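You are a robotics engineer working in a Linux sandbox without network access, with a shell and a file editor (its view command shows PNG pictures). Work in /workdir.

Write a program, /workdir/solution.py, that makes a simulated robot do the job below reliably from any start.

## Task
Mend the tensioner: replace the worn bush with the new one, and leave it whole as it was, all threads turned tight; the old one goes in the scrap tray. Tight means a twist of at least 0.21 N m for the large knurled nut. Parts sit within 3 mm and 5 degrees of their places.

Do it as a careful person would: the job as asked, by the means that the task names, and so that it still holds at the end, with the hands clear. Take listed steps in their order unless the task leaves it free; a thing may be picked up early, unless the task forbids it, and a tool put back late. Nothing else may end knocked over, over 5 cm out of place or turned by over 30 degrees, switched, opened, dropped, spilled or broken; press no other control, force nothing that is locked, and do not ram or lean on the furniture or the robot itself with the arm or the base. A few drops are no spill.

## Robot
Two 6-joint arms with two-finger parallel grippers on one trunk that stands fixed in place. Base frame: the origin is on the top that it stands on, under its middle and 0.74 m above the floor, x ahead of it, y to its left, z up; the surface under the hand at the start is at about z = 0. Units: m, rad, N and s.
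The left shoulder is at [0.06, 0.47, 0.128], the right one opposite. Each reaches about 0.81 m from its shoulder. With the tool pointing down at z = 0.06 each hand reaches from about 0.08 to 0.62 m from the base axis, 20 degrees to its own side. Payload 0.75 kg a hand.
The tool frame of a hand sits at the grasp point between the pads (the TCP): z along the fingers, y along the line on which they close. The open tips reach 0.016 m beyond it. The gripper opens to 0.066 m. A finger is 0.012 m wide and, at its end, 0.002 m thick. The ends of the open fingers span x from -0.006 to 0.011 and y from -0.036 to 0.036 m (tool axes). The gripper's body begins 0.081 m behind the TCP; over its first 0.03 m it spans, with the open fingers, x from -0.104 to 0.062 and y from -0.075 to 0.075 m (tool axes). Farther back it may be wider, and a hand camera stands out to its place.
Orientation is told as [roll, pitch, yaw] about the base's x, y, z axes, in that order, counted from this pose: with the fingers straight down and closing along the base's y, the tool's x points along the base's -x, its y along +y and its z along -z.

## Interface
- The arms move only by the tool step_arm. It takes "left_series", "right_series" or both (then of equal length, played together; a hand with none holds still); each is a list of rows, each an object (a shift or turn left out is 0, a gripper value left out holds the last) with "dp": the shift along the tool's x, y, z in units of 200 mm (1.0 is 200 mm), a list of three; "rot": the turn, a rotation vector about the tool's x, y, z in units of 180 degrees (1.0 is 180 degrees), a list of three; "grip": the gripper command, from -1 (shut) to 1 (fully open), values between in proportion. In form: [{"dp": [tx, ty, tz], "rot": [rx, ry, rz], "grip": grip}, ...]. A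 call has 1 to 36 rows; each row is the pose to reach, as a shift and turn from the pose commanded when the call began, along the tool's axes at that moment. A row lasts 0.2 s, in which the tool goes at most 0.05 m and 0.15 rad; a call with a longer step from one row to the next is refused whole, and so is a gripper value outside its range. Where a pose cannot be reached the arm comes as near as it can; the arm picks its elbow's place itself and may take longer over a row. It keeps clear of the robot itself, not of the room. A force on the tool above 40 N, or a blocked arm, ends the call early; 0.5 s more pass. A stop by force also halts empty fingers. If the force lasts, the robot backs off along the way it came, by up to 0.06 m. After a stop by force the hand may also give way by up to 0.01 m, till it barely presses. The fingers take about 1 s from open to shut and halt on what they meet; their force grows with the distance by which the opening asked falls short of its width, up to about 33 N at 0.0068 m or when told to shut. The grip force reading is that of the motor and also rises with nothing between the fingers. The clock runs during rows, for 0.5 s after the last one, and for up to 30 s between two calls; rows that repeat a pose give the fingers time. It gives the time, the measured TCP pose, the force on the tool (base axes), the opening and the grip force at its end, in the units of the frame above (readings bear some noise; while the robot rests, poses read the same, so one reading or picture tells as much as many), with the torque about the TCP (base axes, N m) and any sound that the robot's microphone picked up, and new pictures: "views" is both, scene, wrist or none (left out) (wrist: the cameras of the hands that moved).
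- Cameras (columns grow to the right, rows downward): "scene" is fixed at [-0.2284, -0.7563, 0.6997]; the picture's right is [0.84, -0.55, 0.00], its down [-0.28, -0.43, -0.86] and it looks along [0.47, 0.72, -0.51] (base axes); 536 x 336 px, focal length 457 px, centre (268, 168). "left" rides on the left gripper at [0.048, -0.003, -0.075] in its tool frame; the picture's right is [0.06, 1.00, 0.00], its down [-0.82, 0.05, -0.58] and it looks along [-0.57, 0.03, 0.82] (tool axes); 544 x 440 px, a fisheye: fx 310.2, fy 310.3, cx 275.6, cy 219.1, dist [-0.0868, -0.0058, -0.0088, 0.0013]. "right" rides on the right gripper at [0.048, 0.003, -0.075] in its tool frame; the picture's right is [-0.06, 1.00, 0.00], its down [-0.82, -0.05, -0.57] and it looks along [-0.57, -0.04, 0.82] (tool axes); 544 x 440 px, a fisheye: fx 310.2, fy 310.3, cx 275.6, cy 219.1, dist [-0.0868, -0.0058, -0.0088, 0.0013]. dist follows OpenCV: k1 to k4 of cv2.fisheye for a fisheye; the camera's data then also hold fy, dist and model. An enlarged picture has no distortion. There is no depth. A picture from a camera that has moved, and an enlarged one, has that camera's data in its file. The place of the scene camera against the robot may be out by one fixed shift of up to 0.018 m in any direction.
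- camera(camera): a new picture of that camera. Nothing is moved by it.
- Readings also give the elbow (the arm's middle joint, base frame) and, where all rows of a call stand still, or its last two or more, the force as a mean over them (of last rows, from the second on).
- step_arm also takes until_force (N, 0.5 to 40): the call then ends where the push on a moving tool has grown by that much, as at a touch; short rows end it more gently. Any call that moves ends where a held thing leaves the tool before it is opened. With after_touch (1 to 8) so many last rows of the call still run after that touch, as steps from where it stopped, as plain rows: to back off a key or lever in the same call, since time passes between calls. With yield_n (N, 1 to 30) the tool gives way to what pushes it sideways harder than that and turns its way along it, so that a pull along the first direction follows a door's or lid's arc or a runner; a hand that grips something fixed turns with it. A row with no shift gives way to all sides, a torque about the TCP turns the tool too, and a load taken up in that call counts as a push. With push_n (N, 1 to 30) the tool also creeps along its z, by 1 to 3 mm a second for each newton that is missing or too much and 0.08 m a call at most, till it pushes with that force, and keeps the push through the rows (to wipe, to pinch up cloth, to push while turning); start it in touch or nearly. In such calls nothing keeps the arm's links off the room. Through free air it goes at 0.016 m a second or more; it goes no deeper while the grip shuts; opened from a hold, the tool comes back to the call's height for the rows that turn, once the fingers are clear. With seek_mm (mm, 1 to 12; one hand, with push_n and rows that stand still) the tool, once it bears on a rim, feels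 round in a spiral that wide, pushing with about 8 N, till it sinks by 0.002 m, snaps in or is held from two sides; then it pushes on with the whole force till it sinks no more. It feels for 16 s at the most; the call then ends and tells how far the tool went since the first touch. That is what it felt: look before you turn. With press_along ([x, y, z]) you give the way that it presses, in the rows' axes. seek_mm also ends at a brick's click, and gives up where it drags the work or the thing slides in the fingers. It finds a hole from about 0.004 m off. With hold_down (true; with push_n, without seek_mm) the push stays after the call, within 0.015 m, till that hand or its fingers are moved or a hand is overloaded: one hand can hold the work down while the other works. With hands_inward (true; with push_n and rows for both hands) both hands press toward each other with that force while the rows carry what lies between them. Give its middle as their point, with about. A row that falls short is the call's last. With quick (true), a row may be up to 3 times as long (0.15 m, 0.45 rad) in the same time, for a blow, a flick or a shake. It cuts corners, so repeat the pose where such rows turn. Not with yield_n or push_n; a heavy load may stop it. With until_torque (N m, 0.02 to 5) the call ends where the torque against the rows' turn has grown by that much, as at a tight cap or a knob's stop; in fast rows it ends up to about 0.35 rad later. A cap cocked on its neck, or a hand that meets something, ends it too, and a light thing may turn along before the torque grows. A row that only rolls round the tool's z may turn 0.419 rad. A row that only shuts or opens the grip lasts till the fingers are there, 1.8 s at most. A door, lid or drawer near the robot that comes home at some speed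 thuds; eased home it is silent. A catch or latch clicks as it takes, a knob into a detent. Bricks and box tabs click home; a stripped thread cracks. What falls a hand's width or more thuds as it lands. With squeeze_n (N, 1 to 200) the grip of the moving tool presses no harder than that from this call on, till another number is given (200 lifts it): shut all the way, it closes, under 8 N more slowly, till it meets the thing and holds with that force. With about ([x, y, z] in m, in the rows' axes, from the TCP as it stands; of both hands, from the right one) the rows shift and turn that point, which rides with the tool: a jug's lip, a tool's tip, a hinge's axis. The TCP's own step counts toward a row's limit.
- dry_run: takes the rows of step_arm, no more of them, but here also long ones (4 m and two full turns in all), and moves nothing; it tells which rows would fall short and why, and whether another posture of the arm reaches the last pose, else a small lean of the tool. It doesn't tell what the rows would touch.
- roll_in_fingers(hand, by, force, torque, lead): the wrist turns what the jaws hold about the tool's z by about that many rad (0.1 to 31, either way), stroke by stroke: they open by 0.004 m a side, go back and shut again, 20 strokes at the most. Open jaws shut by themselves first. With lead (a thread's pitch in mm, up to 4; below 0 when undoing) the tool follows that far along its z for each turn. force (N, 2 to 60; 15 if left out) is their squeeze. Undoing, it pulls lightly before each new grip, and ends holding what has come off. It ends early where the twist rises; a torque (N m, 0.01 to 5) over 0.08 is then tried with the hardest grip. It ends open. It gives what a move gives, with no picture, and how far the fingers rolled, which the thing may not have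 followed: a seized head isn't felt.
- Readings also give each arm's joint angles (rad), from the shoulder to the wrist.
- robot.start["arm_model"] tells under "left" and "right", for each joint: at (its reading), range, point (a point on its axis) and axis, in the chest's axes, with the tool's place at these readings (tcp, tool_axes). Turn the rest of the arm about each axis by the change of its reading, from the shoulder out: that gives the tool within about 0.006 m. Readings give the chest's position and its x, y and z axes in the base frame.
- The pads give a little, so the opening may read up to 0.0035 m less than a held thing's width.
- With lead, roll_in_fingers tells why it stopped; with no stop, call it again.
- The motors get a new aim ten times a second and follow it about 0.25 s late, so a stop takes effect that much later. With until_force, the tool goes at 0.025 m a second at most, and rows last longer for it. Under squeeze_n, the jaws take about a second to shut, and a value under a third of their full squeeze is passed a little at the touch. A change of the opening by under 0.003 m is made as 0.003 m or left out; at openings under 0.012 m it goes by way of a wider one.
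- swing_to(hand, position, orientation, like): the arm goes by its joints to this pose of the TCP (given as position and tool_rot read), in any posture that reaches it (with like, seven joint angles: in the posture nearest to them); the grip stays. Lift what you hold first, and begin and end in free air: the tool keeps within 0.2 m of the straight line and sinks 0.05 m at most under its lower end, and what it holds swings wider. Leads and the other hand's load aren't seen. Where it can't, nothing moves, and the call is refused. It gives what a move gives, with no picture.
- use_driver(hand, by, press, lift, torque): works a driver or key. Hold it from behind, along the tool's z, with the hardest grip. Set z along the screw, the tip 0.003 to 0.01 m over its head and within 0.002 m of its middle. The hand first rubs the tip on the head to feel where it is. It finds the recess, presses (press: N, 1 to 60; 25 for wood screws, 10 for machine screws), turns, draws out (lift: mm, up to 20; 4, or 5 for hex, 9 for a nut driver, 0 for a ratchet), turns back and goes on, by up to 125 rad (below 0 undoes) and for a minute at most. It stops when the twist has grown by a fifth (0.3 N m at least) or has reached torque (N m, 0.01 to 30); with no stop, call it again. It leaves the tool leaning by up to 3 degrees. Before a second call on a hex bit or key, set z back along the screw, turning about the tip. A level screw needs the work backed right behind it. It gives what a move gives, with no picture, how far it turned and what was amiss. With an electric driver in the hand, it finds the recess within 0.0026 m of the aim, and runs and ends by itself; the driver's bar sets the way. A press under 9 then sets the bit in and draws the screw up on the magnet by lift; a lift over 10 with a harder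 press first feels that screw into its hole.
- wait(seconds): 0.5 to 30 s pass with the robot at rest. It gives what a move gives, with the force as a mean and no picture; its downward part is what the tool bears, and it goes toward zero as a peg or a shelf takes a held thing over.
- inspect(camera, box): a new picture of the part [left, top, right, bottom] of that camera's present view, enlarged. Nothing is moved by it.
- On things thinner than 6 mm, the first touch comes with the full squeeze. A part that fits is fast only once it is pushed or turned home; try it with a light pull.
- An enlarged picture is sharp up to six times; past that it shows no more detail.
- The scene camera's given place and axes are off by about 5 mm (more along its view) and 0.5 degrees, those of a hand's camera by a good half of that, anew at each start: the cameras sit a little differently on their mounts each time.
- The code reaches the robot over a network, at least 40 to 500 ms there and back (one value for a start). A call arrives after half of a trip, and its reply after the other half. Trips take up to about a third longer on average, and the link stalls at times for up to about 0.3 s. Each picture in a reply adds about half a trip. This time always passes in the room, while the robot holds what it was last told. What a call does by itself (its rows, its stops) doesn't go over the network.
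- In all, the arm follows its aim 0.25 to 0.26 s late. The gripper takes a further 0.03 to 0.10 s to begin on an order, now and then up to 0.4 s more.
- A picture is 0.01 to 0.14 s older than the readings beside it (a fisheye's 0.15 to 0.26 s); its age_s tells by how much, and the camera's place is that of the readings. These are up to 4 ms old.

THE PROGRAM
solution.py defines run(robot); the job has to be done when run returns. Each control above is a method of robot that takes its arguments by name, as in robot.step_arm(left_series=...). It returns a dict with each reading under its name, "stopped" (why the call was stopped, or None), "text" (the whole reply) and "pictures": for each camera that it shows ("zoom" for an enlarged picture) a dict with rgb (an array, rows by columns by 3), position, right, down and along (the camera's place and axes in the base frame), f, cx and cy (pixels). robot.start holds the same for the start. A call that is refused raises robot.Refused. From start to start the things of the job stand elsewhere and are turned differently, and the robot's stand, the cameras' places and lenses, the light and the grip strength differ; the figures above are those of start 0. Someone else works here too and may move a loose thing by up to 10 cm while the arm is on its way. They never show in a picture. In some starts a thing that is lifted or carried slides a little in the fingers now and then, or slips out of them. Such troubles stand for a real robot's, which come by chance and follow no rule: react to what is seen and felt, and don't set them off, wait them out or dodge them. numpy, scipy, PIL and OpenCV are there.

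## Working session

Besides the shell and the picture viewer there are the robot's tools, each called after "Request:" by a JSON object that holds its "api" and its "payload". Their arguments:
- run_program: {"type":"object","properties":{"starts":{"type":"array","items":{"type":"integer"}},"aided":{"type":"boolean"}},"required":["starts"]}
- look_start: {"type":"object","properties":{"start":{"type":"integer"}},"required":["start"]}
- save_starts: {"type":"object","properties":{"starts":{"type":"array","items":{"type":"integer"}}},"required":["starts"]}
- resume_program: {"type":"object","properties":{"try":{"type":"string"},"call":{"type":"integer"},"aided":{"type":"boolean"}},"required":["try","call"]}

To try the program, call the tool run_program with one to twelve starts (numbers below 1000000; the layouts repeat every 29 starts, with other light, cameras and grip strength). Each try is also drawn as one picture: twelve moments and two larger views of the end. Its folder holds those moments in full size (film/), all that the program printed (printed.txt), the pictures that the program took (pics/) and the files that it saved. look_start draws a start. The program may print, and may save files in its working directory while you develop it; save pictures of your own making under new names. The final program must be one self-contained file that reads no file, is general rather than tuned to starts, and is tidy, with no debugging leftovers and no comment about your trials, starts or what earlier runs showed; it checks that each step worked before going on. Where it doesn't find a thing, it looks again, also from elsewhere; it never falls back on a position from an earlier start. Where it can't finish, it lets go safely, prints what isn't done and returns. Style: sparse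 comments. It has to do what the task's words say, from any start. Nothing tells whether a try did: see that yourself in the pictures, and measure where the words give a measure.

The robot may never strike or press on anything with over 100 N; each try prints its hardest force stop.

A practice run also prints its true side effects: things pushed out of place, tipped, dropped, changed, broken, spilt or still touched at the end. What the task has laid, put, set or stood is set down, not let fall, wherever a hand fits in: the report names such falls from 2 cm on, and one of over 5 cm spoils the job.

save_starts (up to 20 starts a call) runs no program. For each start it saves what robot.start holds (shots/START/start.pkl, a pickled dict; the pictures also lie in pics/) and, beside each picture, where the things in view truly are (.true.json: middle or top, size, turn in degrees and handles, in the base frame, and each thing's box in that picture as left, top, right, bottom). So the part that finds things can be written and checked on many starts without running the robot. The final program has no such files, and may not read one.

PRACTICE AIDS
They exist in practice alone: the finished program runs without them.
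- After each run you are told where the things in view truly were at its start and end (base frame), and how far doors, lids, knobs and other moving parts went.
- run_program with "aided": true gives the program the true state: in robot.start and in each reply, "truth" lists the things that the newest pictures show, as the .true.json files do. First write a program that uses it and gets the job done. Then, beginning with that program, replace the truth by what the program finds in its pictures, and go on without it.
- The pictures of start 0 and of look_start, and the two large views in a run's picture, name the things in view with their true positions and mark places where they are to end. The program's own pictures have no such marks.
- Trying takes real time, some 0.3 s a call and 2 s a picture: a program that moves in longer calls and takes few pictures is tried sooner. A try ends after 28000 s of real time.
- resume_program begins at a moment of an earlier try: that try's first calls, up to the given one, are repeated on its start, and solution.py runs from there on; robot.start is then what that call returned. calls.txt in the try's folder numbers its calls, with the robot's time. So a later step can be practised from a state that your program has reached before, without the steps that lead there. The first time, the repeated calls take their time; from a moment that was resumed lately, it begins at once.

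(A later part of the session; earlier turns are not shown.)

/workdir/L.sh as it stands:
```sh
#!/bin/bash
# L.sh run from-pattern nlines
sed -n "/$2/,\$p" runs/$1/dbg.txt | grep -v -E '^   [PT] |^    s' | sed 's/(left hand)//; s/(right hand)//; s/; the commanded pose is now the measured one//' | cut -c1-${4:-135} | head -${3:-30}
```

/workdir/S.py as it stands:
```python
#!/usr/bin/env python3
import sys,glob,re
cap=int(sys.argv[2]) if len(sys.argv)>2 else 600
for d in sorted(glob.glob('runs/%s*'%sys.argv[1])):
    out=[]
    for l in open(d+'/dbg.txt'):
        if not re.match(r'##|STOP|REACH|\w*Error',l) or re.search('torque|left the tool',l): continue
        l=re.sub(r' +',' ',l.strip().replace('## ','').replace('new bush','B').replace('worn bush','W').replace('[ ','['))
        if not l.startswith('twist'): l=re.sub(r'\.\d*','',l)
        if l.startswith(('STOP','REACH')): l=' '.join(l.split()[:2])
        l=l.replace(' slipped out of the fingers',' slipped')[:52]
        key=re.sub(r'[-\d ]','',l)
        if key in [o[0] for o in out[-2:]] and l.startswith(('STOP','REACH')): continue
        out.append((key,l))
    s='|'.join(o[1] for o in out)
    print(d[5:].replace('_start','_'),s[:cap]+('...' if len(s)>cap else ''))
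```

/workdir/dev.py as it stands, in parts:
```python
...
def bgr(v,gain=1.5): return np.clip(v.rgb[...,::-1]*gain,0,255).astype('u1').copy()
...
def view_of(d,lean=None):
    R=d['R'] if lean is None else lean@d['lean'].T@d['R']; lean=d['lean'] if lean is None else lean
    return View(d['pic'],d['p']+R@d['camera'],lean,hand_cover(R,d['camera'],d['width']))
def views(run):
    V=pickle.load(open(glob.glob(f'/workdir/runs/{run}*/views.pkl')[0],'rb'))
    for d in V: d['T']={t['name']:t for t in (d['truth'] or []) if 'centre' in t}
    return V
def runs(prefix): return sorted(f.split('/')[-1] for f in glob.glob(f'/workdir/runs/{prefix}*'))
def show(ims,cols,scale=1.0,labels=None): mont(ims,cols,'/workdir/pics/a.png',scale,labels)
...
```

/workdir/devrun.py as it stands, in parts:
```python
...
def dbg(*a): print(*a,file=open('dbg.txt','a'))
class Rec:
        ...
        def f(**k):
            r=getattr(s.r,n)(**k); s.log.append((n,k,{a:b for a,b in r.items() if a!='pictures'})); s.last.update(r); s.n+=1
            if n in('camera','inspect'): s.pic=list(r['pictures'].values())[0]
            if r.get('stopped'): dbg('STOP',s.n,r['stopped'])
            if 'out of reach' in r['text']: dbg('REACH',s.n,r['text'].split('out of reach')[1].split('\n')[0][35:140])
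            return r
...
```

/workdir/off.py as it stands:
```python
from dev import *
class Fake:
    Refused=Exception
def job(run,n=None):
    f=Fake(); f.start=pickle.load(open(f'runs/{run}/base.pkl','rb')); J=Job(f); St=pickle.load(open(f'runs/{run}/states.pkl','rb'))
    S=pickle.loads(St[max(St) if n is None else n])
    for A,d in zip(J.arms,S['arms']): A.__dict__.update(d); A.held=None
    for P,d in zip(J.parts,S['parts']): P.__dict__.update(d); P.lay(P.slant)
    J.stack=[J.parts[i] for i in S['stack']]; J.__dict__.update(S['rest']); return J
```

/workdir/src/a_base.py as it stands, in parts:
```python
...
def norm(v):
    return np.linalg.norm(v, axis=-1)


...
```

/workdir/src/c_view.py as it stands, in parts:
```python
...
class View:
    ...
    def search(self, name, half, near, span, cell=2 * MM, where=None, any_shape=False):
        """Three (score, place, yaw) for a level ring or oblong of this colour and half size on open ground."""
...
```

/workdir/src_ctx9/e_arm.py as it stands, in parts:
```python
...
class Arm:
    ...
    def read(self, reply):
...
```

Request:
{"api": "run_program", "payload": {"starts": [3010,5049,5012,5070,5013,5007,5050,5034,5015,5026,5071,5090]}}

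```text
start 3010: the program ran to its end; ended at 812 s after 630 calls; force stops 0; side effects: none; picture: runs/058_start3010/film.png
truly, at the start (base frame, m): jockey pulley middle [0.21, 0.04, 0.037], turned -90.0 degrees; new bush middle [0.265, -0.072, 0.017], turned -10.0 degrees; steel end collar middle [0.21, 0.04, 0.065], turned -90.0 degrees; large knurled nut middle [0.21, 0.04, 0.077], turned -90.0 degrees; worn bush middle [0.21, 0.04, 0.043], turned -90.0 degrees; scrap tray top [0.074, -0.158, 0.004], turned -67.0 degrees; leaflet middle [0.478, -0.073, 0.133], turned -99.0 degrees; scrap tray middle [0.074, -0.158, 0.015], turned -67.0 degrees
truly, at the end (base frame, m): jockey pulley middle [0.21, 0.04, 0.037], turned -74.0 degrees; new bush middle [0.21, 0.04, 0.043], turned 10.0 degrees; steel end collar middle [0.21, 0.04, 0.065], turned -80.0 degrees; large knurled nut middle [0.21, 0.04, 0.077], turned -105.0 degrees; worn bush middle [0.068, -0.171, 0.018], turned 126.0 degrees; scrap tray top [0.074, -0.158, 0.004], turned -67.0 degrees; leaflet middle [0.478, -0.073, 0.133], turned -99.0 degrees; scrap tray middle [0.074, -0.158, 0.015], turned -67.0 degrees
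The bush is replaced and the nut is tight.

start 5049: the program ran to its end; ended at 1013 s after 770 calls; force stops 0; side effects: none; picture: runs/058_start5049/film.png
truly, at the start (base frame, m): jockey pulley middle [0.11, 0.04, 0.037], turned -90.0 degrees; new bush middle [0.057, -0.079, 0.017], turned -170.0 degrees; steel end collar middle [0.11, 0.04, 0.065], turned -90.0 degrees; large knurled nut middle [0.11, 0.04, 0.077], turned -90.0 degrees; worn bush middle [0.11, 0.04, 0.043], turned -90.0 degrees; scrap tray top [0.177, -0.247, 0.004], turned -55.0 degrees; leaflet middle [0.432, -0.054, 0.133], turned -78.0 degrees; scrap tray middle [0.177, -0.247, 0.015], turned -55.0 degrees; bronze billet middle [0.51, -0.46, 0.031], turned -90.0 degrees
truly, at the end (base frame, m): jockey pulley middle [0.11, 0.04, 0.037], turned -100.0 degrees; new bush middle [0.11, 0.04, 0.043], turned 180.0 degrees; steel end collar middle [0.11, 0.04, 0.065], turned -92.0 degrees; large knurled nut middle [0.11, 0.04, 0.077], turned -93.0 degrees; worn bush middle [0.176, -0.243, 0.021], turned 32.0 degrees; scrap tray top [0.177, -0.247, 0.004], turned -55.0 degrees; scrap tray middle [0.177, -0.247, 0.015], turned -55.0 degrees; leaflet middle [0.432, -0.054, 0.133], turned -78.0 degrees; bronze billet middle [0.51, -0.46, 0.031], turned -90.0 degrees; axle grease tin middle [0.5, 0.51, 0.035], turned -5.0 degrees
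The bush is replaced and the nut is tight.

start 5012: the program ran to its end; ended at 1010 s after 619 calls; force stops 0; side effects: none; picture: runs/058_start5012/film.png
truly, at the start (base frame, m): jockey pulley middle [0.06, 0.09, 0.037], turned -90.0 degrees; new bush middle [0.13, -0.027, 0.017], turned -111.0 degrees; steel end collar middle [0.06, 0.09, 0.065], turned -90.0 degrees; large knurled nut middle [0.06, 0.09, 0.077], turned -90.0 degrees; worn bush middle [0.06, 0.09, 0.043], turned -90.0 degrees; scrap tray top [0.115, -0.177, 0.004], turned -72.0 degrees; leaflet middle [0.399, 0.038, 0.133], turned -89.0 degrees; scrap tray middle [0.115, -0.177, 0.015], turned -72.0 degrees; axle grease tin middle [0.45, 0.56, 0.035], turned -5.0 degrees; bronze billet middle [0.46, -0.41, 0.031], turned -90.0 degrees
truly, at the end (base frame, m): jockey pulley middle [0.06, 0.09, 0.037], turned -94.0 degrees; new bush middle [0.06, 0.09, 0.043], turned -118.0 degrees; steel end collar middle [0.06, 0.09, 0.065], turned -91.0 degrees; large knurled nut middle [0.06, 0.09, 0.077], turned 53.0 degrees; worn bush middle [0.114, -0.173, 0.021], turned 39.0 degrees; scrap tray top [0.115, -0.177, 0.004], turned -72.0 degrees; bronze billet middle [0.46, -0.41, 0.031], turned -90.0 degrees; scrap tray middle [0.115, -0.177, 0.015], turned -72.0 degrees; leaflet middle [0.399, 0.038, 0.133], turned -89.0 degrees; axle grease tin middle [0.45, 0.56, 0.035], turned -5.0 degrees
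The bush is replaced and the nut is tight.

start 5070: the program ran to its end; ended at 792 s after 647 calls; force stops 0; side effects: none; picture: runs/058_start5070/film.png
truly, at the start (base frame, m): jockey pulley middle [0.06, 0.09, 0.037], turned -90.0 degrees; new bush middle [0.13, -0.027, 0.017], turned -111.0 degrees; steel end collar middle [0.06, 0.09, 0.065], turned -90.0 degrees; large knurled nut middle [0.06, 0.09, 0.077], turned -90.0 degrees; worn bush middle [0.06, 0.09, 0.043], turned -90.0 degrees; scrap tray top [0.115, -0.177, 0.004], turned -72.0 degrees; leaflet middle [0.399, 0.038, 0.133], turned -89.0 degrees; axle grease tin middle [0.45, 0.56, 0.035], turned -5.0 degrees; scrap tray middle [0.115, -0.177, 0.015], turned -72.0 degrees; bronze billet middle [0.46, -0.41, 0.031], turned -90.0 degrees
truly, at the end (base frame, m): jockey pulley middle [0.06, 0.09, 0.037], turned -86.0 degrees; new bush middle [0.06, 0.09, 0.043], turned -102.0 degrees; steel end collar middle [0.06, 0.091, 0.065], turned -105.0 degrees; large knurled nut middle [0.06, 0.09, 0.077], turned -27.0 degrees; worn bush middle [0.115, -0.174, 0.021], turned 34.0 degrees; scrap tray top [0.115, -0.177, 0.004], turned -72.0 degrees; bronze billet middle [0.46, -0.41, 0.031], turned -90.0 degrees; scrap tray middle [0.115, -0.177, 0.015], turned -72.0 degrees; leaflet middle [0.399, 0.038, 0.133], turned -89.0 degrees; axle grease tin middle [0.45, 0.56, 0.035], turned -5.0 degrees
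The bush is replaced and the nut is tight.

start 5013: the program ran to its end; ended at 819 s after 562 calls; force stops 0; side effects: none; picture: runs/058_start5013/film.png
truly, at the start (base frame, m): jockey pulley middle [0.26, 0.09, 0.037], turned -90.0 degrees; new bush middle [0.361, 0.022, 0.017], turned -32.0 degrees; steel end collar middle [0.26, 0.09, 0.065], turned -90.0 degrees; large knurled nut middle [0.26, 0.09, 0.077], turned -90.0 degrees; worn bush middle [0.26, 0.09, 0.043], turned -90.0 degrees; scrap tray top [0.18, -0.073, 0.004], turned -70.0 degrees; leaflet middle [0.513, -0.048, 0.133], turned -91.0 degrees; scrap tray middle [0.18, -0.073, 0.015], turned -70.0 degrees
truly, at the end (base frame, m): jockey pulley middle [0.26, 0.09, 0.037], turned -92.0 degrees; new bush middle [0.26, 0.09, 0.043], turned 68.0 degrees; steel end collar middle [0.26, 0.09, 0.065], turned -89.0 degrees; large knurled nut middle [0.26, 0.09, 0.077], turned -85.0 degrees; worn bush middle [0.183, -0.071, 0.021], turned 78.0 degrees; scrap tray top [0.18, -0.073, 0.004], turned -70.0 degrees; scrap tray middle [0.18, -0.073, 0.015], turned -70.0 degrees; leaflet middle [0.513, -0.048, 0.133], turned -91.0 degrees
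The bush is replaced and the nut is tight.

start 5007: the program ran to its end; ended at 775 s after 547 calls; force stops 0; side effects: none; picture: runs/058_start5007/film.png
truly, at the start (base frame, m): jockey pulley middle [0.26, 0.09, 0.037], turned -90.0 degrees; new bush middle [0.341, 0.122, 0.017], turned -171.0 degrees; steel end collar middle [0.26, 0.09, 0.065], turned -90.0 degrees; large knurled nut middle [0.26, 0.09, 0.077], turned -90.0 degrees; worn bush middle [0.26, 0.09, 0.043], turned -90.0 degrees; scrap tray top [0.34, -0.149, 0.004], turned -121.0 degrees; scrap tray middle [0.34, -0.149, 0.015], turned -121.0 degrees; leaflet middle [0.584, 0.048, 0.133], turned -88.0 degrees
truly, at the end (base frame, m): jockey pulley middle [0.26, 0.09, 0.037], turned -80.0 degrees; new bush middle [0.26, 0.09, 0.043], turned 138.0 degrees; steel end collar middle [0.259, 0.09, 0.065], turned -102.0 degrees; large knurled nut middle [0.26, 0.09, 0.077], turned -101.0 degrees; worn bush middle [0.344, -0.15, 0.021], turned 117.0 degrees; scrap tray top [0.34, -0.149, 0.004], turned -121.0 degrees; scrap tray middle [0.34, -0.149, 0.015], turned -121.0 degrees
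The bush is replaced and the nut is tight.

start 5050: the program ran to its end; ended at 1117 s after 650 calls; force stops 0; side effects: none; picture: runs/058_start5050/film.png
truly, at the start (base frame, m): jockey pulley middle [0.11, 0.04, 0.037], turned -90.0 degrees; new bush middle [0.116, -0.085, 0.017], turned 50.0 degrees; steel end collar middle [0.11, 0.04, 0.065], turned -90.0 degrees; large knurled nut middle [0.11, 0.04, 0.077], turned -90.0 degrees; worn bush middle [0.11, 0.04, 0.043], turned -90.0 degrees; scrap tray top [0.052, -0.225, 0.004], turned 135.0 degrees; leaflet middle [0.385, -0.073, 0.133], turned -107.0 degrees; scrap tray middle [0.052, -0.225, 0.015], turned 135.0 degrees
truly, at the end (base frame, m): jockey pulley middle [0.11, 0.04, 0.037], turned -79.0 degrees; new bush middle [0.11, 0.04, 0.043], turned 148.0 degrees; steel end collar middle [0.11, 0.04, 0.065], turned -89.0 degrees; large knurled nut middle [0.11, 0.04, 0.077], turned -87.0 degrees; worn bush middle [0.05, -0.226, 0.021], turned 81.0 degrees; scrap tray top [0.052, -0.225, 0.004], turned 135.0 degrees; leaflet middle [0.385, -0.073, 0.133], turned -107.0 degrees; bronze billet middle [0.51, -0.46, 0.031], turned -90.0 degrees; scrap tray middle [0.052, -0.225, 0.015], turned 135.0 degrees; axle grease tin middle [0.5, 0.51, 0.035], turned -5.0 degrees
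The bush is replaced and the nut is tight.

start 5034: the program ran to its end; ended at 789 s after 565 calls; force stops 0; side effects: none; picture: runs/058_start5034/film.png
truly, at the start (base frame, m): jockey pulley middle [0.21, 0.04, 0.037], turned -90.0 degrees; new bush middle [0.193, -0.093, 0.017], turned 25.0 degrees; steel end collar middle [0.21, 0.04, 0.065], turned -90.0 degrees; large knurled nut middle [0.21, 0.04, 0.077], turned -90.0 degrees; worn bush middle [0.21, 0.04, 0.043], turned -90.0 degrees; scrap tray top [0.328, -0.223, 0.004], turned -102.0 degrees; leaflet middle [0.56, 0.002, 0.133], turned -93.0 degrees; scrap tray middle [0.328, -0.223, 0.015], turned -102.0 degrees
truly, at the end (base frame, m): jockey pulley middle [0.21, 0.04, 0.037], turned -93.0 degrees; new bush middle [0.21, 0.04, 0.043], turned 30.0 degrees; steel end collar middle [0.21, 0.041, 0.065], turned -90.0 degrees; large knurled nut middle [0.21, 0.04, 0.077], turned -87.0 degrees; worn bush middle [0.315, -0.23, 0.018], turned -52.0 degrees; scrap tray top [0.328, -0.223, 0.004], turned -102.0 degrees; scrap tray middle [0.328, -0.223, 0.015], turned -102.0 degrees
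The bush is replaced and the nut is tight.

start 5015: the program ran to its end; ended at 780 s after 510 calls; force stops 0; side effects: none; picture: runs/058_start5015/film.png
truly, at the start (base frame, m): jockey pulley middle [0.26, 0.09, 0.037], turned -90.0 degrees; new bush middle [0.218, -0.039, 0.017], turned -139.0 degrees; steel end collar middle [0.26, 0.09, 0.065], turned -90.0 degrees; large knurled nut middle [0.26, 0.09, 0.077], turned -90.0 degrees; worn bush middle [0.26, 0.09, 0.043], turned -90.0 degrees; scrap tray top [0.365, -0.216, 0.004], turned -112.0 degrees; scrap tray middle [0.365, -0.216, 0.015], turned -112.0 degrees; leaflet middle [0.555, 0.161, 0.133], turned -82.0 degrees
truly, at the end (base frame, m): jockey pulley middle [0.26, 0.09, 0.037], turned -97.0 degrees; new bush middle [0.26, 0.09, 0.043], turned -122.0 degrees; steel end collar middle [0.26, 0.09, 0.065], turned -90.0 degrees; large knurled nut middle [0.26, 0.09, 0.077], turned -88.0 degrees; worn bush middle [0.371, -0.214, 0.021], turned -4.0 degrees; scrap tray top [0.365, -0.216, 0.004], turned -112.0 degrees; scrap tray middle [0.365, -0.216, 0.015], turned -112.0 degrees; leaflet middle [0.555, 0.161, 0.133], turned -82.0 degrees
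The bush is replaced and the nut is tight.

start 5026: the program ran to its end; ended at 929 s after 665 calls; force stops 1, the hardest at 46 N; side effects: none; picture: runs/058_start5026/film.png
truly, at the start (base frame, m): jockey pulley middle [0.16, 0.09, 0.037], turned -90.0 degrees; new bush middle [0.075, 0.115, 0.017], turned -34.0 degrees; steel end collar middle [0.16, 0.09, 0.065], turned -90.0 degrees; large knurled nut middle [0.16, 0.09, 0.077], turned -90.0 degrees; worn bush middle [0.16, 0.09, 0.043], turned -90.0 degrees; scrap tray top [0.26, -0.107, 0.004], turned -61.0 degrees; scrap tray middle [0.26, -0.107, 0.015], turned -61.0 degrees; leaflet middle [0.496, 0.04, 0.133], turned -96.0 degrees; axle grease tin middle [0.55, 0.56, 0.035], turned -5.0 degrees
truly, at the end (base frame, m): jockey pulley middle [0.16, 0.09, 0.037], turned -84.0 degrees; new bush middle [0.16, 0.09, 0.043], turned -54.0 degrees; steel end collar middle [0.16, 0.09, 0.065], turned 22.0 degrees; large knurled nut middle [0.16, 0.09, 0.077], turned -19.0 degrees; worn bush middle [0.26, -0.109, 0.021], turned 101.0 degrees; scrap tray top [0.26, -0.106, 0.004], turned -61.0 degrees; scrap tray middle [0.26, -0.106, 0.015], turned -61.0 degrees; leaflet middle [0.496, 0.04, 0.133], turned -96.0 degrees; axle grease tin middle [0.55, 0.56, 0.035], turned -5.0 degrees
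The bush is replaced and the nut is tight.

start 5071: the program ran to its end; ended at 1234 s after 941 calls; force stops 0; side effects: none; picture: runs/058_start5071/film.png
truly, at the start (base frame, m): jockey pulley middle [0.26, 0.09, 0.037], turned -90.0 degrees; new bush middle [0.361, 0.022, 0.017], turned -32.0 degrees; steel end collar middle [0.26, 0.09, 0.065], turned -90.0 degrees; large knurled nut middle [0.26, 0.09, 0.077], turned -90.0 degrees; worn bush middle [0.26, 0.09, 0.043], turned -90.0 degrees; scrap tray top [0.18, -0.073, 0.004], turned -70.0 degrees; leaflet middle [0.513, -0.047, 0.133], turned -91.0 degrees; scrap tray middle [0.18, -0.073, 0.015], turned -70.0 degrees
truly, at the end (base frame, m): jockey pulley middle [0.26, 0.09, 0.037], turned -94.0 degrees; new bush middle [0.26, 0.09, 0.043], turned -43.0 degrees; steel end collar middle [0.26, 0.09, 0.065], turned -77.0 degrees; large knurled nut middle [0.26, 0.09, 0.077], turned -116.0 degrees; worn bush middle [0.171, -0.082, 0.018], turned 164.0 degrees; scrap tray top [0.18, -0.073, 0.004], turned -70.0 degrees; scrap tray middle [0.18, -0.073, 0.015], turned -70.0 degrees; leaflet middle [0.513, -0.047, 0.133], turned -91.0 degrees
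The bush is replaced and the nut is tight.

start 5090: the program ran to its end; ended at 1218 s after 968 calls; force stops 0; side effects: none; picture: runs/058_start5090/film.png
truly, at the start (base frame, m): jockey pulley middle [0.21, 0.09, 0.037], turned -90.0 degrees; new bush middle [0.294, 0.091, 0.017], turned -85.0 degrees; steel end collar middle [0.21, 0.09, 0.065], turned -90.0 degrees; large knurled nut middle [0.21, 0.09, 0.077], turned -90.0 degrees; worn bush middle [0.21, 0.09, 0.043], turned -90.0 degrees; scrap tray top [0.299, -0.107, 0.004], turned -75.0 degrees; scrap tray middle [0.299, -0.107, 0.015], turned -75.0 degrees; leaflet middle [0.459, 0.218, 0.133], turned -99.0 degrees
truly, at the end (base frame, m): jockey pulley middle [0.21, 0.09, 0.037], turned -85.0 degrees; new bush middle [0.21, 0.09, 0.043], turned -4.0 degrees; steel end collar middle [0.21, 0.09, 0.065], turned -168.0 degrees; large knurled nut middle [0.21, 0.09, 0.077], turned -83.0 degrees; worn bush middle [0.301, -0.106, 0.021], turned 69.0 degrees; scrap tray top [0.299, -0.107, 0.004], turned -75.0 degrees; leaflet middle [0.459, 0.218, 0.133], turned -99.0 degrees; scrap tray middle [0.299, -0.107, 0.015], turned -75.0 degrees
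The bush is replaced and the nut is tight.
```

```bash
cd /workdir && rm -rf src_ctx9 && cp -r src src_ctx9; ./S.py 058 900
```

```text
058_3010 FAILED 196 the W slipped|found W [180 -227 1] 78|found W [186 -135 3] 78|dislodged W [186 -135 3] 78|no pick W|FAILED 267 the W slipped|found W [179 -135 3] 78|twist 0.39
058_5007 twist 0.40
058_5012 twist 0.37
058_5013 twist 0.41
058_5015 twist 0.41
058_5026 FAILED 71 the nut slipped|found nut [118 234 2] 0|FAILED 133 the collar slipped|found collar [207 153 4 ] 0|REACH 182|found collar [205 151 -0] 0 askew|no pick collar|STOP 440|dislodged collar [193 275 -0] 0|found nut [108 315 0] 0|no pick nut|REACH 524|no pick nut|twist 0.37
058_5034 FAILED 195 the W slipped|found W [104 -18 6] 78|FAILED 278 the B slipped|found B [124 228 2] 0|twist 0.37
058_5049 FAILED 251 the B slipped|found B [ 9 -83 3] 78|dislodged B [ 82 -167 4] 78|no pick B|stand_up B [ 82 -167 4] 78 -145|FAILED 327 the B slipped|found B [102 -179 2 ] 78|found B [178 -155 0 ] 78|dislodged B [178 -155 0 ] 78|no pick B|stand_up B [178 -155 0 ] 78 -67|FAILED 394 the B slipped|found B [171 -131 2] 180|stand_up B [ 49 -131 3] 78 -156|stand_up B [ 59 -138 3] 0 -157|twist 0.37
058_5050 FAILED 311 the B slipped|found B [146 154 0] 78|stand_up B [164 250 0] 0 -178|twist 0.37
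058_5070 twist 0.36|twist 0.37
058_5071 FAILED 80 the nut slipped|found nut [198 205 0] 0|FAILED 100 the collar slipped|found B [310 -54 -0] 0|no pick B|FAILED 356 the W slipped|found W [285 -45 -2] 0 askew|found W [224 -185 -2] 0 askew|dislodged W [224 -185 -2] 0 askew|found W [248 -175 -1] 78|dislodged W [248 -175 -1] 78|FAILED 535 the W slipped|found W [238 -175 -0] 78|found W [232 -195 0] 78|dislodged W [232 -195 0] 78|no pick W|twist 0.36|twist 0.37
058_5090 FAILED 102 the collar slipped|FAILED 260 the W slipped|found W [151 172 -4] 78|FAILED 344 the W slipped|found W [177 160 1] 78|found W [168 271 -2] 78|dislodged W [168 271 -2] 78|no pick W|stand_up W [168 271 -2] 78 -147|FAILED 421 the W slipped|found W [211 272 -2 ] 78|stand_up W [ 3 181 3] 0 -10|FAILED 655 the collar slipped|found collar [148 127 -1] 0|FAILED 708 the collar slipped|found collar [149 126 0] 0|twist 0.39
```

```bash
cd /workdir && ./L.sh 058_start5026 "FAILED 133" 48 140; echo ....;  grep -v -E '^   [PT] |^    s' runs/058_start5026/dbg.txt | grep -B8 -A16 'STOP 440' | cut -c1-150
```

```text
## FAILED 133 the collar slipped out of the fingers
  tray False [267.   -99.    -7.49]
  hints v15 [('0.95', array([203., 148.])), ('0.63', array([-25.,  66.])), ('0.47', array([161.,  12.]))]
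  sight v16 collar False [203.36 148.07   0.02]  slant 0 yaw 4 0.20
  sight v17 collar False [-24.64  66.07   0.02]  slant 0 yaw 4 0.21
  sight v18 collar False [161.36  12.07   0.02]  slant 0 yaw 4 0.24
  tray False [267.   -99.    -7.49]
  hints v19 [('0.94', array([203., 150.])), ('0.83', array([ 71., 104.])), ('0.59', array([ 55., 120.]))]
  sight v20 collar False [203.36 150.07   0.02]  slant 0 yaw 4 0.22
  sight v21 collar False [ 71.36 104.07   0.02]  slant 0 yaw 4 0.18
  sight v22 collar False [ 55.36 120.07   0.02]  slant 0 yaw 4 0.23
  tray False [267.   -99.    -7.49]
  hints v23 [('0.97', array([201., 150.])), ('0.67', array([403., 100.])), ('0.57', array([399., 126.]))]
  sight v24 collar False [201.36 150.07   0.02]  slant 0 yaw 4 0.29
  sight v25 collar False [403.36 100.07   0.02]  slant 0 yaw 4 0.15
  sight v26 collar False [399.36 126.07   0.02]  slant 0 yaw 4 0.15
  tray False [267.   -99.    -7.49]
  hints v27 [('0.93', array([207., 152.])), ('0.48', array([21., 52.])), ('0.43', array([123., 124.]))]
  sight v28 collar False [207.36 152.07   0.02]  slant 0 yaw 4 0.22
  sight v29 collar False [21.36 52.07  0.02]  slant 0 yaw 4 0.12
  sight v30 collar False [123.36 124.07   0.02]  slant 0 yaw 4 0.27
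  tray True [234.   -96.    -7.49]
  hints v31 [('0.96', array([205., 154.])), ('0.58', array([139.,  48.])), ('0.48', array([123., 126.]))]
  sight v32 collar True [205.36 154.07   0.02] [ 2.33 -0.49  4.38] slant 0 yaw 4 0.35
## found collar [207.69 153.58   4.4 ] 0.0 
===== take_out_bush call 160 t 246.2
  tray True [ 285.   -117.     -7.49]
  hints v33 [('0.94', array([ 76., 109.]))]
  sight v34 new bush True [ 75.72 109.43  -0.23] [-1.71  3.3   1.35]  0.59
 lane 0 bend 0 gap 20
 goto True [-1.22  1.31 -1.69] r #167 t264 p[139.3 -15.8 138.9] w66.0 F[0.1 1.4 5.2] T[-0.24  0.11 -0.04]
 goto True [-1.56  0.91 -0.97] r #178 t277 p[153.4  64.5  49.6] w66.0 F[-0.1 -0.4 -7.3] T[ 0.24  0.   -0.06]
REACH 182  row 3 (row 3: the arm would meet the robot's body; short by 0.013 m and 0.035 rad)
 beside -12
 close worn bush True l #194 t298 p[160.8  96.   68.3] w30.9 F[ 2.7 -7.1 -0.3] T[ 0.36  0.05 -0.03]
 goto True [-0.41  2.93 -0.58] l #214 t328 p[159.5  98.7 147.8] w30.9 F[ 0.8 -2.1 -5.4] T[-0.25 -0.02  0.02]
  held [ 1.34  0.14 42.09] [-0.11 -2.54  0.  ] []
 goto True [-0.25 -0.15  3.04] r #220 t335 p[153.9  64.4  58.1] w66.0 F[-1.2  1.1 -4.6] T[-0.24  0.08 -0.05]
 goto True [-1.46 -1.28  1.26] r #221 t336 p[150.6  51.5  86.4] w66.0 F[ 1.4  6.3 -6.5] T[ 0.25 -0.08  0.02]
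 goto True [ 1.8  -0.51  0.94] r #224 t341 p[141.8 -16.7 182. ] w66.0 F[-1.3  0.3 -6.4] T[ 0.25 -0.06 -0.07]
  held [ 1.74  0.27 42.22] [-0.19 -2.53  0.  ] []
 goto True [ 1.54  0.83 -1.71] l #229 t353 p[136.9 -37.8  56.9] w30.9 F[ 1.1 -2.4  2.5] T[ 0.21 -0.04 -0.01]
 goto True [ 0.39 -2.   -3.52] l #238 t363 p[137.6 -41.6  84.3] w48.0 F[ 1.1 -1.6 -4.4] T[-0.25  0.05  0.01]
 set [ 0.14 -0.03  0.  ] l #238 t363 p[137.6 -41.6  84.3] w48.0 F[ 1.1 -1.6 -4.4] T[-0.25  0.05  0.01]
  sight v44 worn bush True [136.69 -35.57   0.56] [ 0.1   0.44 -0.18]  0.51
===== scrap_bush call 239 t 363.3
 goto True [ 0.07 -0.95 -2.03] l #241 t366 p[137.7 -42.6 128. ] w48.0 F[ 0.9 -0.5 -4.5] T[-0.25  0.02 -0.02]
  sight v45 worn bush True [136.79 -35.13   0.51] [ 4.63 -1.23  4.51]  0.56
....
  sight v88 collar False [209.32 155.83  -0.56]  slant 0 yaw 4 0.27
  sight v89 collar False [187.32 161.83  -0.56]  slant 0 yaw 4 0.15
  sight v90 collar False [413.32 199.83  -0.56]  slant 0 yaw 4 0.17
## found collar [205.32 151.83  -0.56] 0.0 askew
## no pick collar
  hints v91 [('0.94', array([206., 153.]))]
 goto True [-0.86  1.72  1.19] l #400 t569 p[205.5 154.6  85.6] w56.0 F[-0.2 -1.6  3.9] T[ 0.19  0.09 -0.02]
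  hints v92 [('0.92', array([207., 154.]))]
STOP 440 stopped in row 2 (left hand): the force on the tool passed its limit at 46 N (the readings are from after the stop); the commanded pose is no
 goto True [ 1.02 -1.74  3.98] l #443 t619 p[195.5 273.5  65.7] w47.8 F[ 0.2 -0.4 -5.9] T[-0.24 -0.12  0.07]
 set [ 0.2   0.28 -0.  ] l #443 t619 p[195.5 273.5  65.7] w47.8 F[ 0.2 -0.4 -5.9] T[-0.24 -0.12  0.07]
  sight v94 collar True [193.08 277.46  -2.36] [ 0.17 -1.9   2.12] slant 0 yaw -55 0.50
## dislodged collar [193.25 275.56  -0.24] 0.0 
  sight v95 collar True [193.25 275.56  -0.56] [-0.14 -0.78 -0.87] slant 0 yaw -55 0.40
 goto True [ 0.07 -0.87 -2.77] l #449 t626 p[194.3 272.3  63.8] w53.8 F[ 0.6 -0.5  3.9] T[ 0.25  0.1  -0.03]
  sight v96 collar True [193.11 274.78  -1.43] [0.03 1.   1.61] slant 0 yaw -55 0.47
  sight v97 collar True [193.14 275.78   0.18] [-0.05  0.23  0.23] slant 0 yaw -55 0.50
 goto True [ 0.76 -0.51  1.8 ] l #455 t632 p[195.  273.9  20.2] w53.8 F[ 4.1 -4.2 -3.2] T[ 0.07  0.03 -0.02]
 close collar True l #456 t633 p[194.5 273.7  20.3] w28.9 F[ 4.2 -5.6  0.2] T[0.11 0.17 0.03]
  held [ 2.85  0.28 19.78] [ 0.06  0.13 -0.  ] []
 goto True [ 0.15 -1.18 -2.18] l #459 t636 p[194.2 272.2 122.8] w28.9 F[ 0.1 -1.  -5.3] T[-0.2  -0.05  0.03]
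  held [ 2.95  0.25 19.79] [-0.   0.4 -0. ] []
  held [ 3.01  0.24 19.81] [-0.05  0.53  0.  ] []
  feel 70 -> 69.2
  feel 50 -> 49.8
```

```bash
cd /workdir && sed -n '/hints v92/,/ set \[/p' runs/058_start5026/dbg.txt | cut -c1-110 | head -60 | awk 'NR<4||NR%2==0'; cat > t19.py <<'E'
from off import *
V=views('058_start5026')
I=(16,24,32,92,93,94)
show([cv2.resize(bgr(view_of(V[i]),1.3),(400,400)) for i in I],3,labels=[str(i) for i in I])
E
python3 t19.py
```

```text
  hints v92 [('0.92', array([207., 154.]))]
    s-4 f-0 [ 0.77 -0.33 -4.91]  [ 0.1 -1.7  4. ] -0.01
    s-4 f-0 [ 0.54  0.96 -9.08]  [-0.1 -0.9  3.1] -0.03
    s-4 f-0 [  0.53   0.52 -13.95]  [ 0.9 -0.8  3.9] -0.01
    s-4 f-0 [  0.83   0.41 -21.61]  [ 0.2 -0.7  4.1] -0.05
    s-4 f-0 [  0.88   0.51 -29.62]  [ 0.3 -1.3  4.5] -0.09
    s-4 f-0 [  1.22  -1.21 -37.96]  [-0.1 -0.7  3.8] -0.02
    s3 f0 [ 1.42 -0.77  2.33]  [ 0.2  0.1 -5.9] -0.01
    s3 f0 [ 1.5  -0.95  6.44]  [-0.7 -0.4 -6.9] 0.0
    s3 f0 [ 1.42 -1.04 11.12]  [-0.2 -0.2 -6.6] -0.03
    s3 f0 [ 1.12 -0.5  16.19]  [ 0.1 -0.5 -6.3] 0.01
    s3 f0 [ 1.26 -0.97 20.4 ]  [ 0.  -1.4 -7. ] -0.02
    s3 f0 [ 1.1  -0.73 24.15]  [-0.2 -0.2 -6.9] 0.03
    s3 f0 [ 0.87 -0.48 29.83]  [-0.1  0.6 -6.4] 0.02
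    s-4 f-0 [ 0.14  0.06 -9.51] foot20.2 [0.1 0.1 4.2] -0.06
    s-4 f-0 [ -0.27   0.72 -16.42] foot13.3 [ 0.4 -0.5  3.8] -0.01
    s-4 f-0 [ -0.19   0.54 -25.48] foot4.2 [ 1.7 -0.6  3.2] -0.02
    s-4 f-0 [ -0.43   1.04 -31.52] foot-1.8 [-4.8  5.3 28.8] 0.06
    s-4 f-2 [ -0.44   1.06 -31.48] foot-1.8 [-2.2  1.8  4.2] -0.02
 set [ 0.2   0.28 -0.  ] l #443 t619 p[195.5 273.5  65.7] w47.8 F[ 0.2 -0.4 -5.9] T[-0.24 -0.12  0.07]
```

View /workdir/pics/a.png

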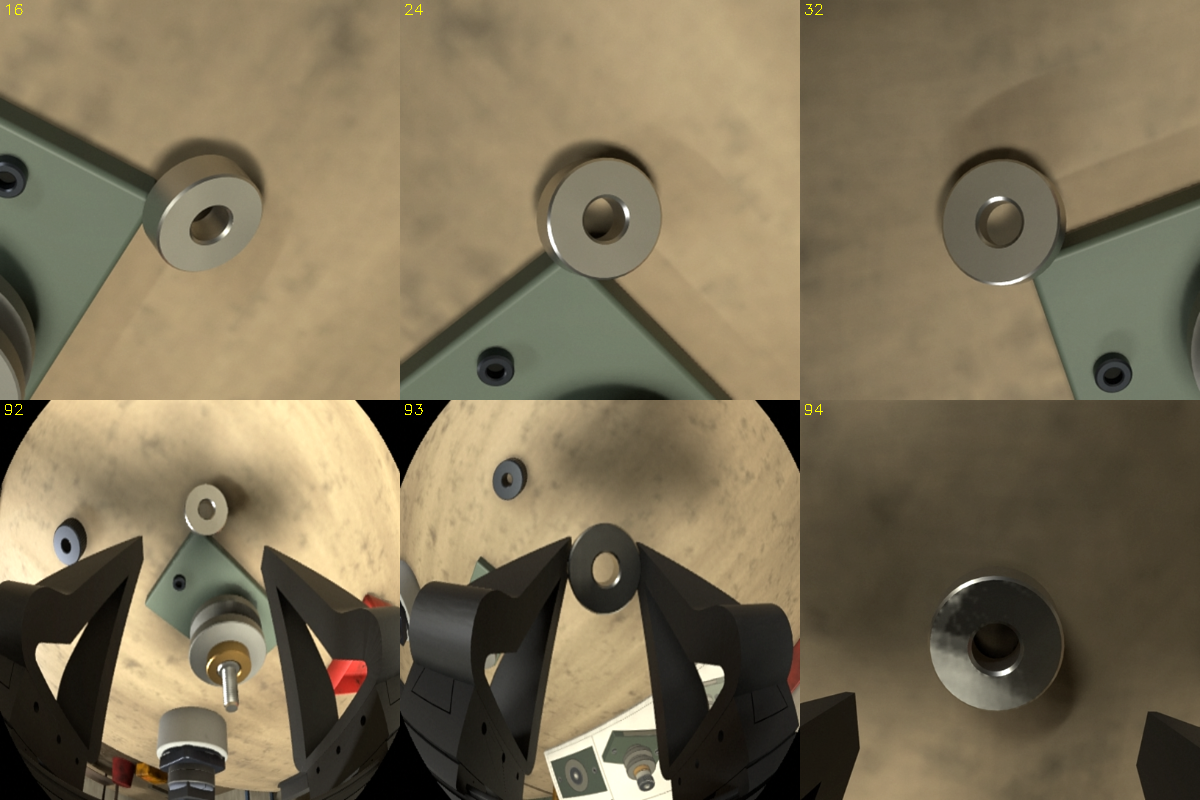

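```bash
cd /workdir && cat > t24.py <<'E'
from off import *
import re
for run in runs('058')+runs('052')+runs('045')+runs('043')+['051_start2145']:
    txt=open(f'runs/{run}/dbg.txt').read(); ms=list(re.finditer(r'STOP (\d+) stopped in row (\d+) \((\w+) hand\): the held thing left.*\n## FAILED \d+ the ([a-z ]+) slipped',txt))
    if not ms: continue
    L=pickle.load(open(f'runs/{run}/log.pkl','rb')); J=job(run)
    for m in ms:
        n=int(m[1]); name,k,r=L[n]; side=m[3]; p=np.array(r[side+'_position']); p0=np.array(L[n-1][2].get(side+'_position',p))
        rest=txt[m.end():]; f=re.search(r'## found [a-z ]+\[ *(\S+) +(\S+) .*\] (\S+)|=====| gauge',rest)
        where=(np.array([float(f[1]),float(f[2])])-p[:2]*1e3) if f[1] else None
        print(run[9:],m[4][:4],'row %s/%d'%(m[2],len(k[side+'_series'])),'from site %.0f z %.0f moved %.0f'%(norm((p-J.site)[:2])*1e3,p[2]*1e3,norm(p-p0)*1e3),'went %.0f slant %s'%(norm(where),f[3]) if f[1] else f[0])
E
python3 t24.py | sort -k2,2
```

```text
5026 coll row 4/5 from site 103 z 126 moved 0 went 42 slant 0.0
5071 coll row 2/2 from site 2 z 94 moved 3  gauge
5090 coll row 2/2 from site 4 z 88 moved 5  gauge
5090 coll row 4/4 from site 76 z 37 moved 21  gauge
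5090 coll row 6/7 from site 5 z 126 moved 182  gauge
2040 new  row 11/17 from site 46 z 157 moved 73  gauge
2040 new  row 4/4 from site 116 z 63 moved 15 went 2 slant 0.0
2040 new  row 9/9 from site 1 z 154 moved 253  gauge
5034 new  row 4/4 from site 209 z 64 moved 21 went 3 slant 0.0
5049 new  row 4/4 from site 135 z 145 moved 0 went 42 slant 78.0
5049 new  row 5/5 from site 190 z 143 moved 92 went 11 slant 180.0
5049 new  row 5/5 from site 199 z 144 moved 92 went 27 slant 78.0
5050 new  row 4/4 from site 118 z 145 moved 0 went 34 slant 78.0
2052 nut row 6/6 from site 129 z 33 moved 0 went 5 slant 0.0
2054 nut row 9/24 from site 44 z 131 moved 0  gauge
2145 nut row 7/24 from site 29 z 125 moved 0  gauge
5026 nut row 13/24 from site 70 z 133 moved 0  gauge
5071 nut row 5/6 from site 126 z 56 moved 0 went 3 slant 0.0
3002 worn row 14/15 from site 212 z 127 moved 193 went 62 slant 78.0
3005 worn row 10/21 from site 42 z 171 moved 124  gauge
3008 worn row 4/4 from site 96 z 139 moved 0 went 168 slant 78.0
3009 worn row 4/4 from site 126 z 136 moved 0 went 24 slant 78.0
3010 worn row 22/22 from site 114 z 143 moved 205 went 179 slant 78.0
5034 worn row 6/6 from site 117 z 66 moved 0 went 31 slant 78.0
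5071 worn row 4/4 from site 106 z 58 moved 19 went 33 slant 0.0
5071 worn row 4/5 from site 258 z 131 moved 85 went 13 slant 78.0
5090 worn row 5/5 from site 115 z 148 moved 95 went 49 slant 78.0
5090 worn row 5/5 from site 194 z 145 moved 0 went 48 slant 78.0
5090 worn row 7/22 from site 36 z 172 moved 96  gauge
```

```bash
cd /workdir && ls runs/058_start5026 runs/058_start5026/film; ls runs/058_start5026/pics | head -5; tail -3 runs/058_start5026/calls.txt | cut -c1-200; du -sh runs; df -h /workdir | tail -1
```

```text
runs/058_start5026:
base.pkl
calls.txt
dbg.txt
film
film.png
log.pkl
pics
printed.txt
solution.py
states.pkl
views.pkl

runs/058_start5026/film:
00_0s.png
01_41s.png
02_77s.png
03_113s.png
04_161s.png
05_233s.png
06_293s.png
07_404s.png
08_559s.png
09_690s.png
10_806s.png
11_929s.png
000_left.json
000_left.png
000_right.json
000_right.png
000_scene.json
663 922.7 s step_arm
664 924.4 s step_arm
665 928.6 s step_arm
16G	runs
/dev/vda        252G   18G   64G  22% /
```

```bash
cd /workdir && cat src/*.py > /tmp/final.py && awk 'length>120{print FILENAME":"FNR": "$0}' src/*.py; python3 -m pyflakes /tmp/final.py 2>&1 | head; python3 - <<'E'
import ast,re,collections
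s=open('/tmp/final.py').read(); t=ast.parse(s)
names=[n.name for n in ast.walk(t) if isinstance(n,(ast.FunctionDef,ast.ClassDef))]
names+=[x.id for n in t.body if isinstance(n,ast.Assign) for tg in n.targets for x in ast.walk(tg) if isinstance(x,ast.Name)]
names+=list({n.attr for n in ast.walk(t) if isinstance(n,ast.Attribute) and isinstance(n.ctx,ast.Store)})
print([n for n in names if len(re.findall(r'\b%s\b'%n,s))<2])
print(len(s.splitlines()),'lines',len(re.findall(r'#',s)),'comments',len(re.findall(r'"""',s))//2,'docstrings')
E
```

```text
src/e_arm.py:163:         """One step up or down the line with this force. The wrist pulls only lightly, so the work can guide the hand."""
src/f_bench.py:208:             R, p, score = fit_part(view, shape, R, guess - R @ shape.middle * [1, 1, 0], [0.01, 0.01, 0.004, 0.02, 0.02, 0.15])
src/f_bench.py:239:         return self.sight(arm, part, part.middle()) or self.seek(arm, part, self.hints(arm.look(), part, part.place, 0.14))
src/f_bench.py:279:             fits.append(fit_part(view, part.shape, S @ R, pinch + S @ (p - pinch), [0.003, 0.001, 0.0015, 0.01, 0.04, 0.01]))
src/f_bench.py:362:         taken = [(np.zeros(3), 0.125), (self.site, apart), (self.tray[0], 0.1)] + [(p.place, 0.07) for p in self.on_table()]
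src/f_bench.py:364:         gaps += [reach - arm.distance(FLOOR) for arm, reach in reaches] + [arm.distance(FLOOR) - 0.22 for arm in self.arms]
src/g_job.py:112:         gaps = {(swing, bend): min(clearance(*self.holding((facing + swing, bend), *at), OPEN, balls) for at in HOLD_WAY)
python3.13: No module named pyflakes
['run']
1563 lines 8 comments 83 docstrings
```

```bash
cd /workdir && grep -h '## FAILED' runs/04[35]_*/dbg.txt runs/05[0128]_*/dbg.txt | sed -E 's/## FAILED [0-9]+ //; s/(worn bush|new bush|nut|collar)/X/' | cut -c1-60 | sort | uniq -c | sort -rn | head -24; cat runs/05[28]_*/dbg.txt | grep -E '^   T v' | awk '{print $4}' | sort -n | awk '{a[NR]=$1} END{print NR, a[1],a[3],a[10],a[int(NR*.05)],a[int(NR/2)]}'; grep -E '^   T v[0-9]+ [0-9] 0\.([012]|3[0-6])' runs/05[28]_*/dbg.txt | cut -c1-90 | head -20
```

```text
    107 the X slipped out of the fingers
     26 could not pick up the X
     15 the X was not found
     15 no free place on the table
      9 no free place for the X
      5 the X does not sit on the bush
      3 the X does not go on
      2 the left arm did not get where it was sent
      2 the X does not go home
      2 no way down for the X
      2 lost the way to the pulley
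      2 lost sight of the tray
      1 the X jams before it is down
      1 the X has turned in the fingers
      1 the X does not catch the thread
      1 no grip on the X
597 0.11 0.39 0.40 0.43 0.53
runs/058_start5049/dbg.txt:   T v2 4 0.11 d [ 12.29 -29.92 -36.79] [-1.95  2.15 -2.77]
```

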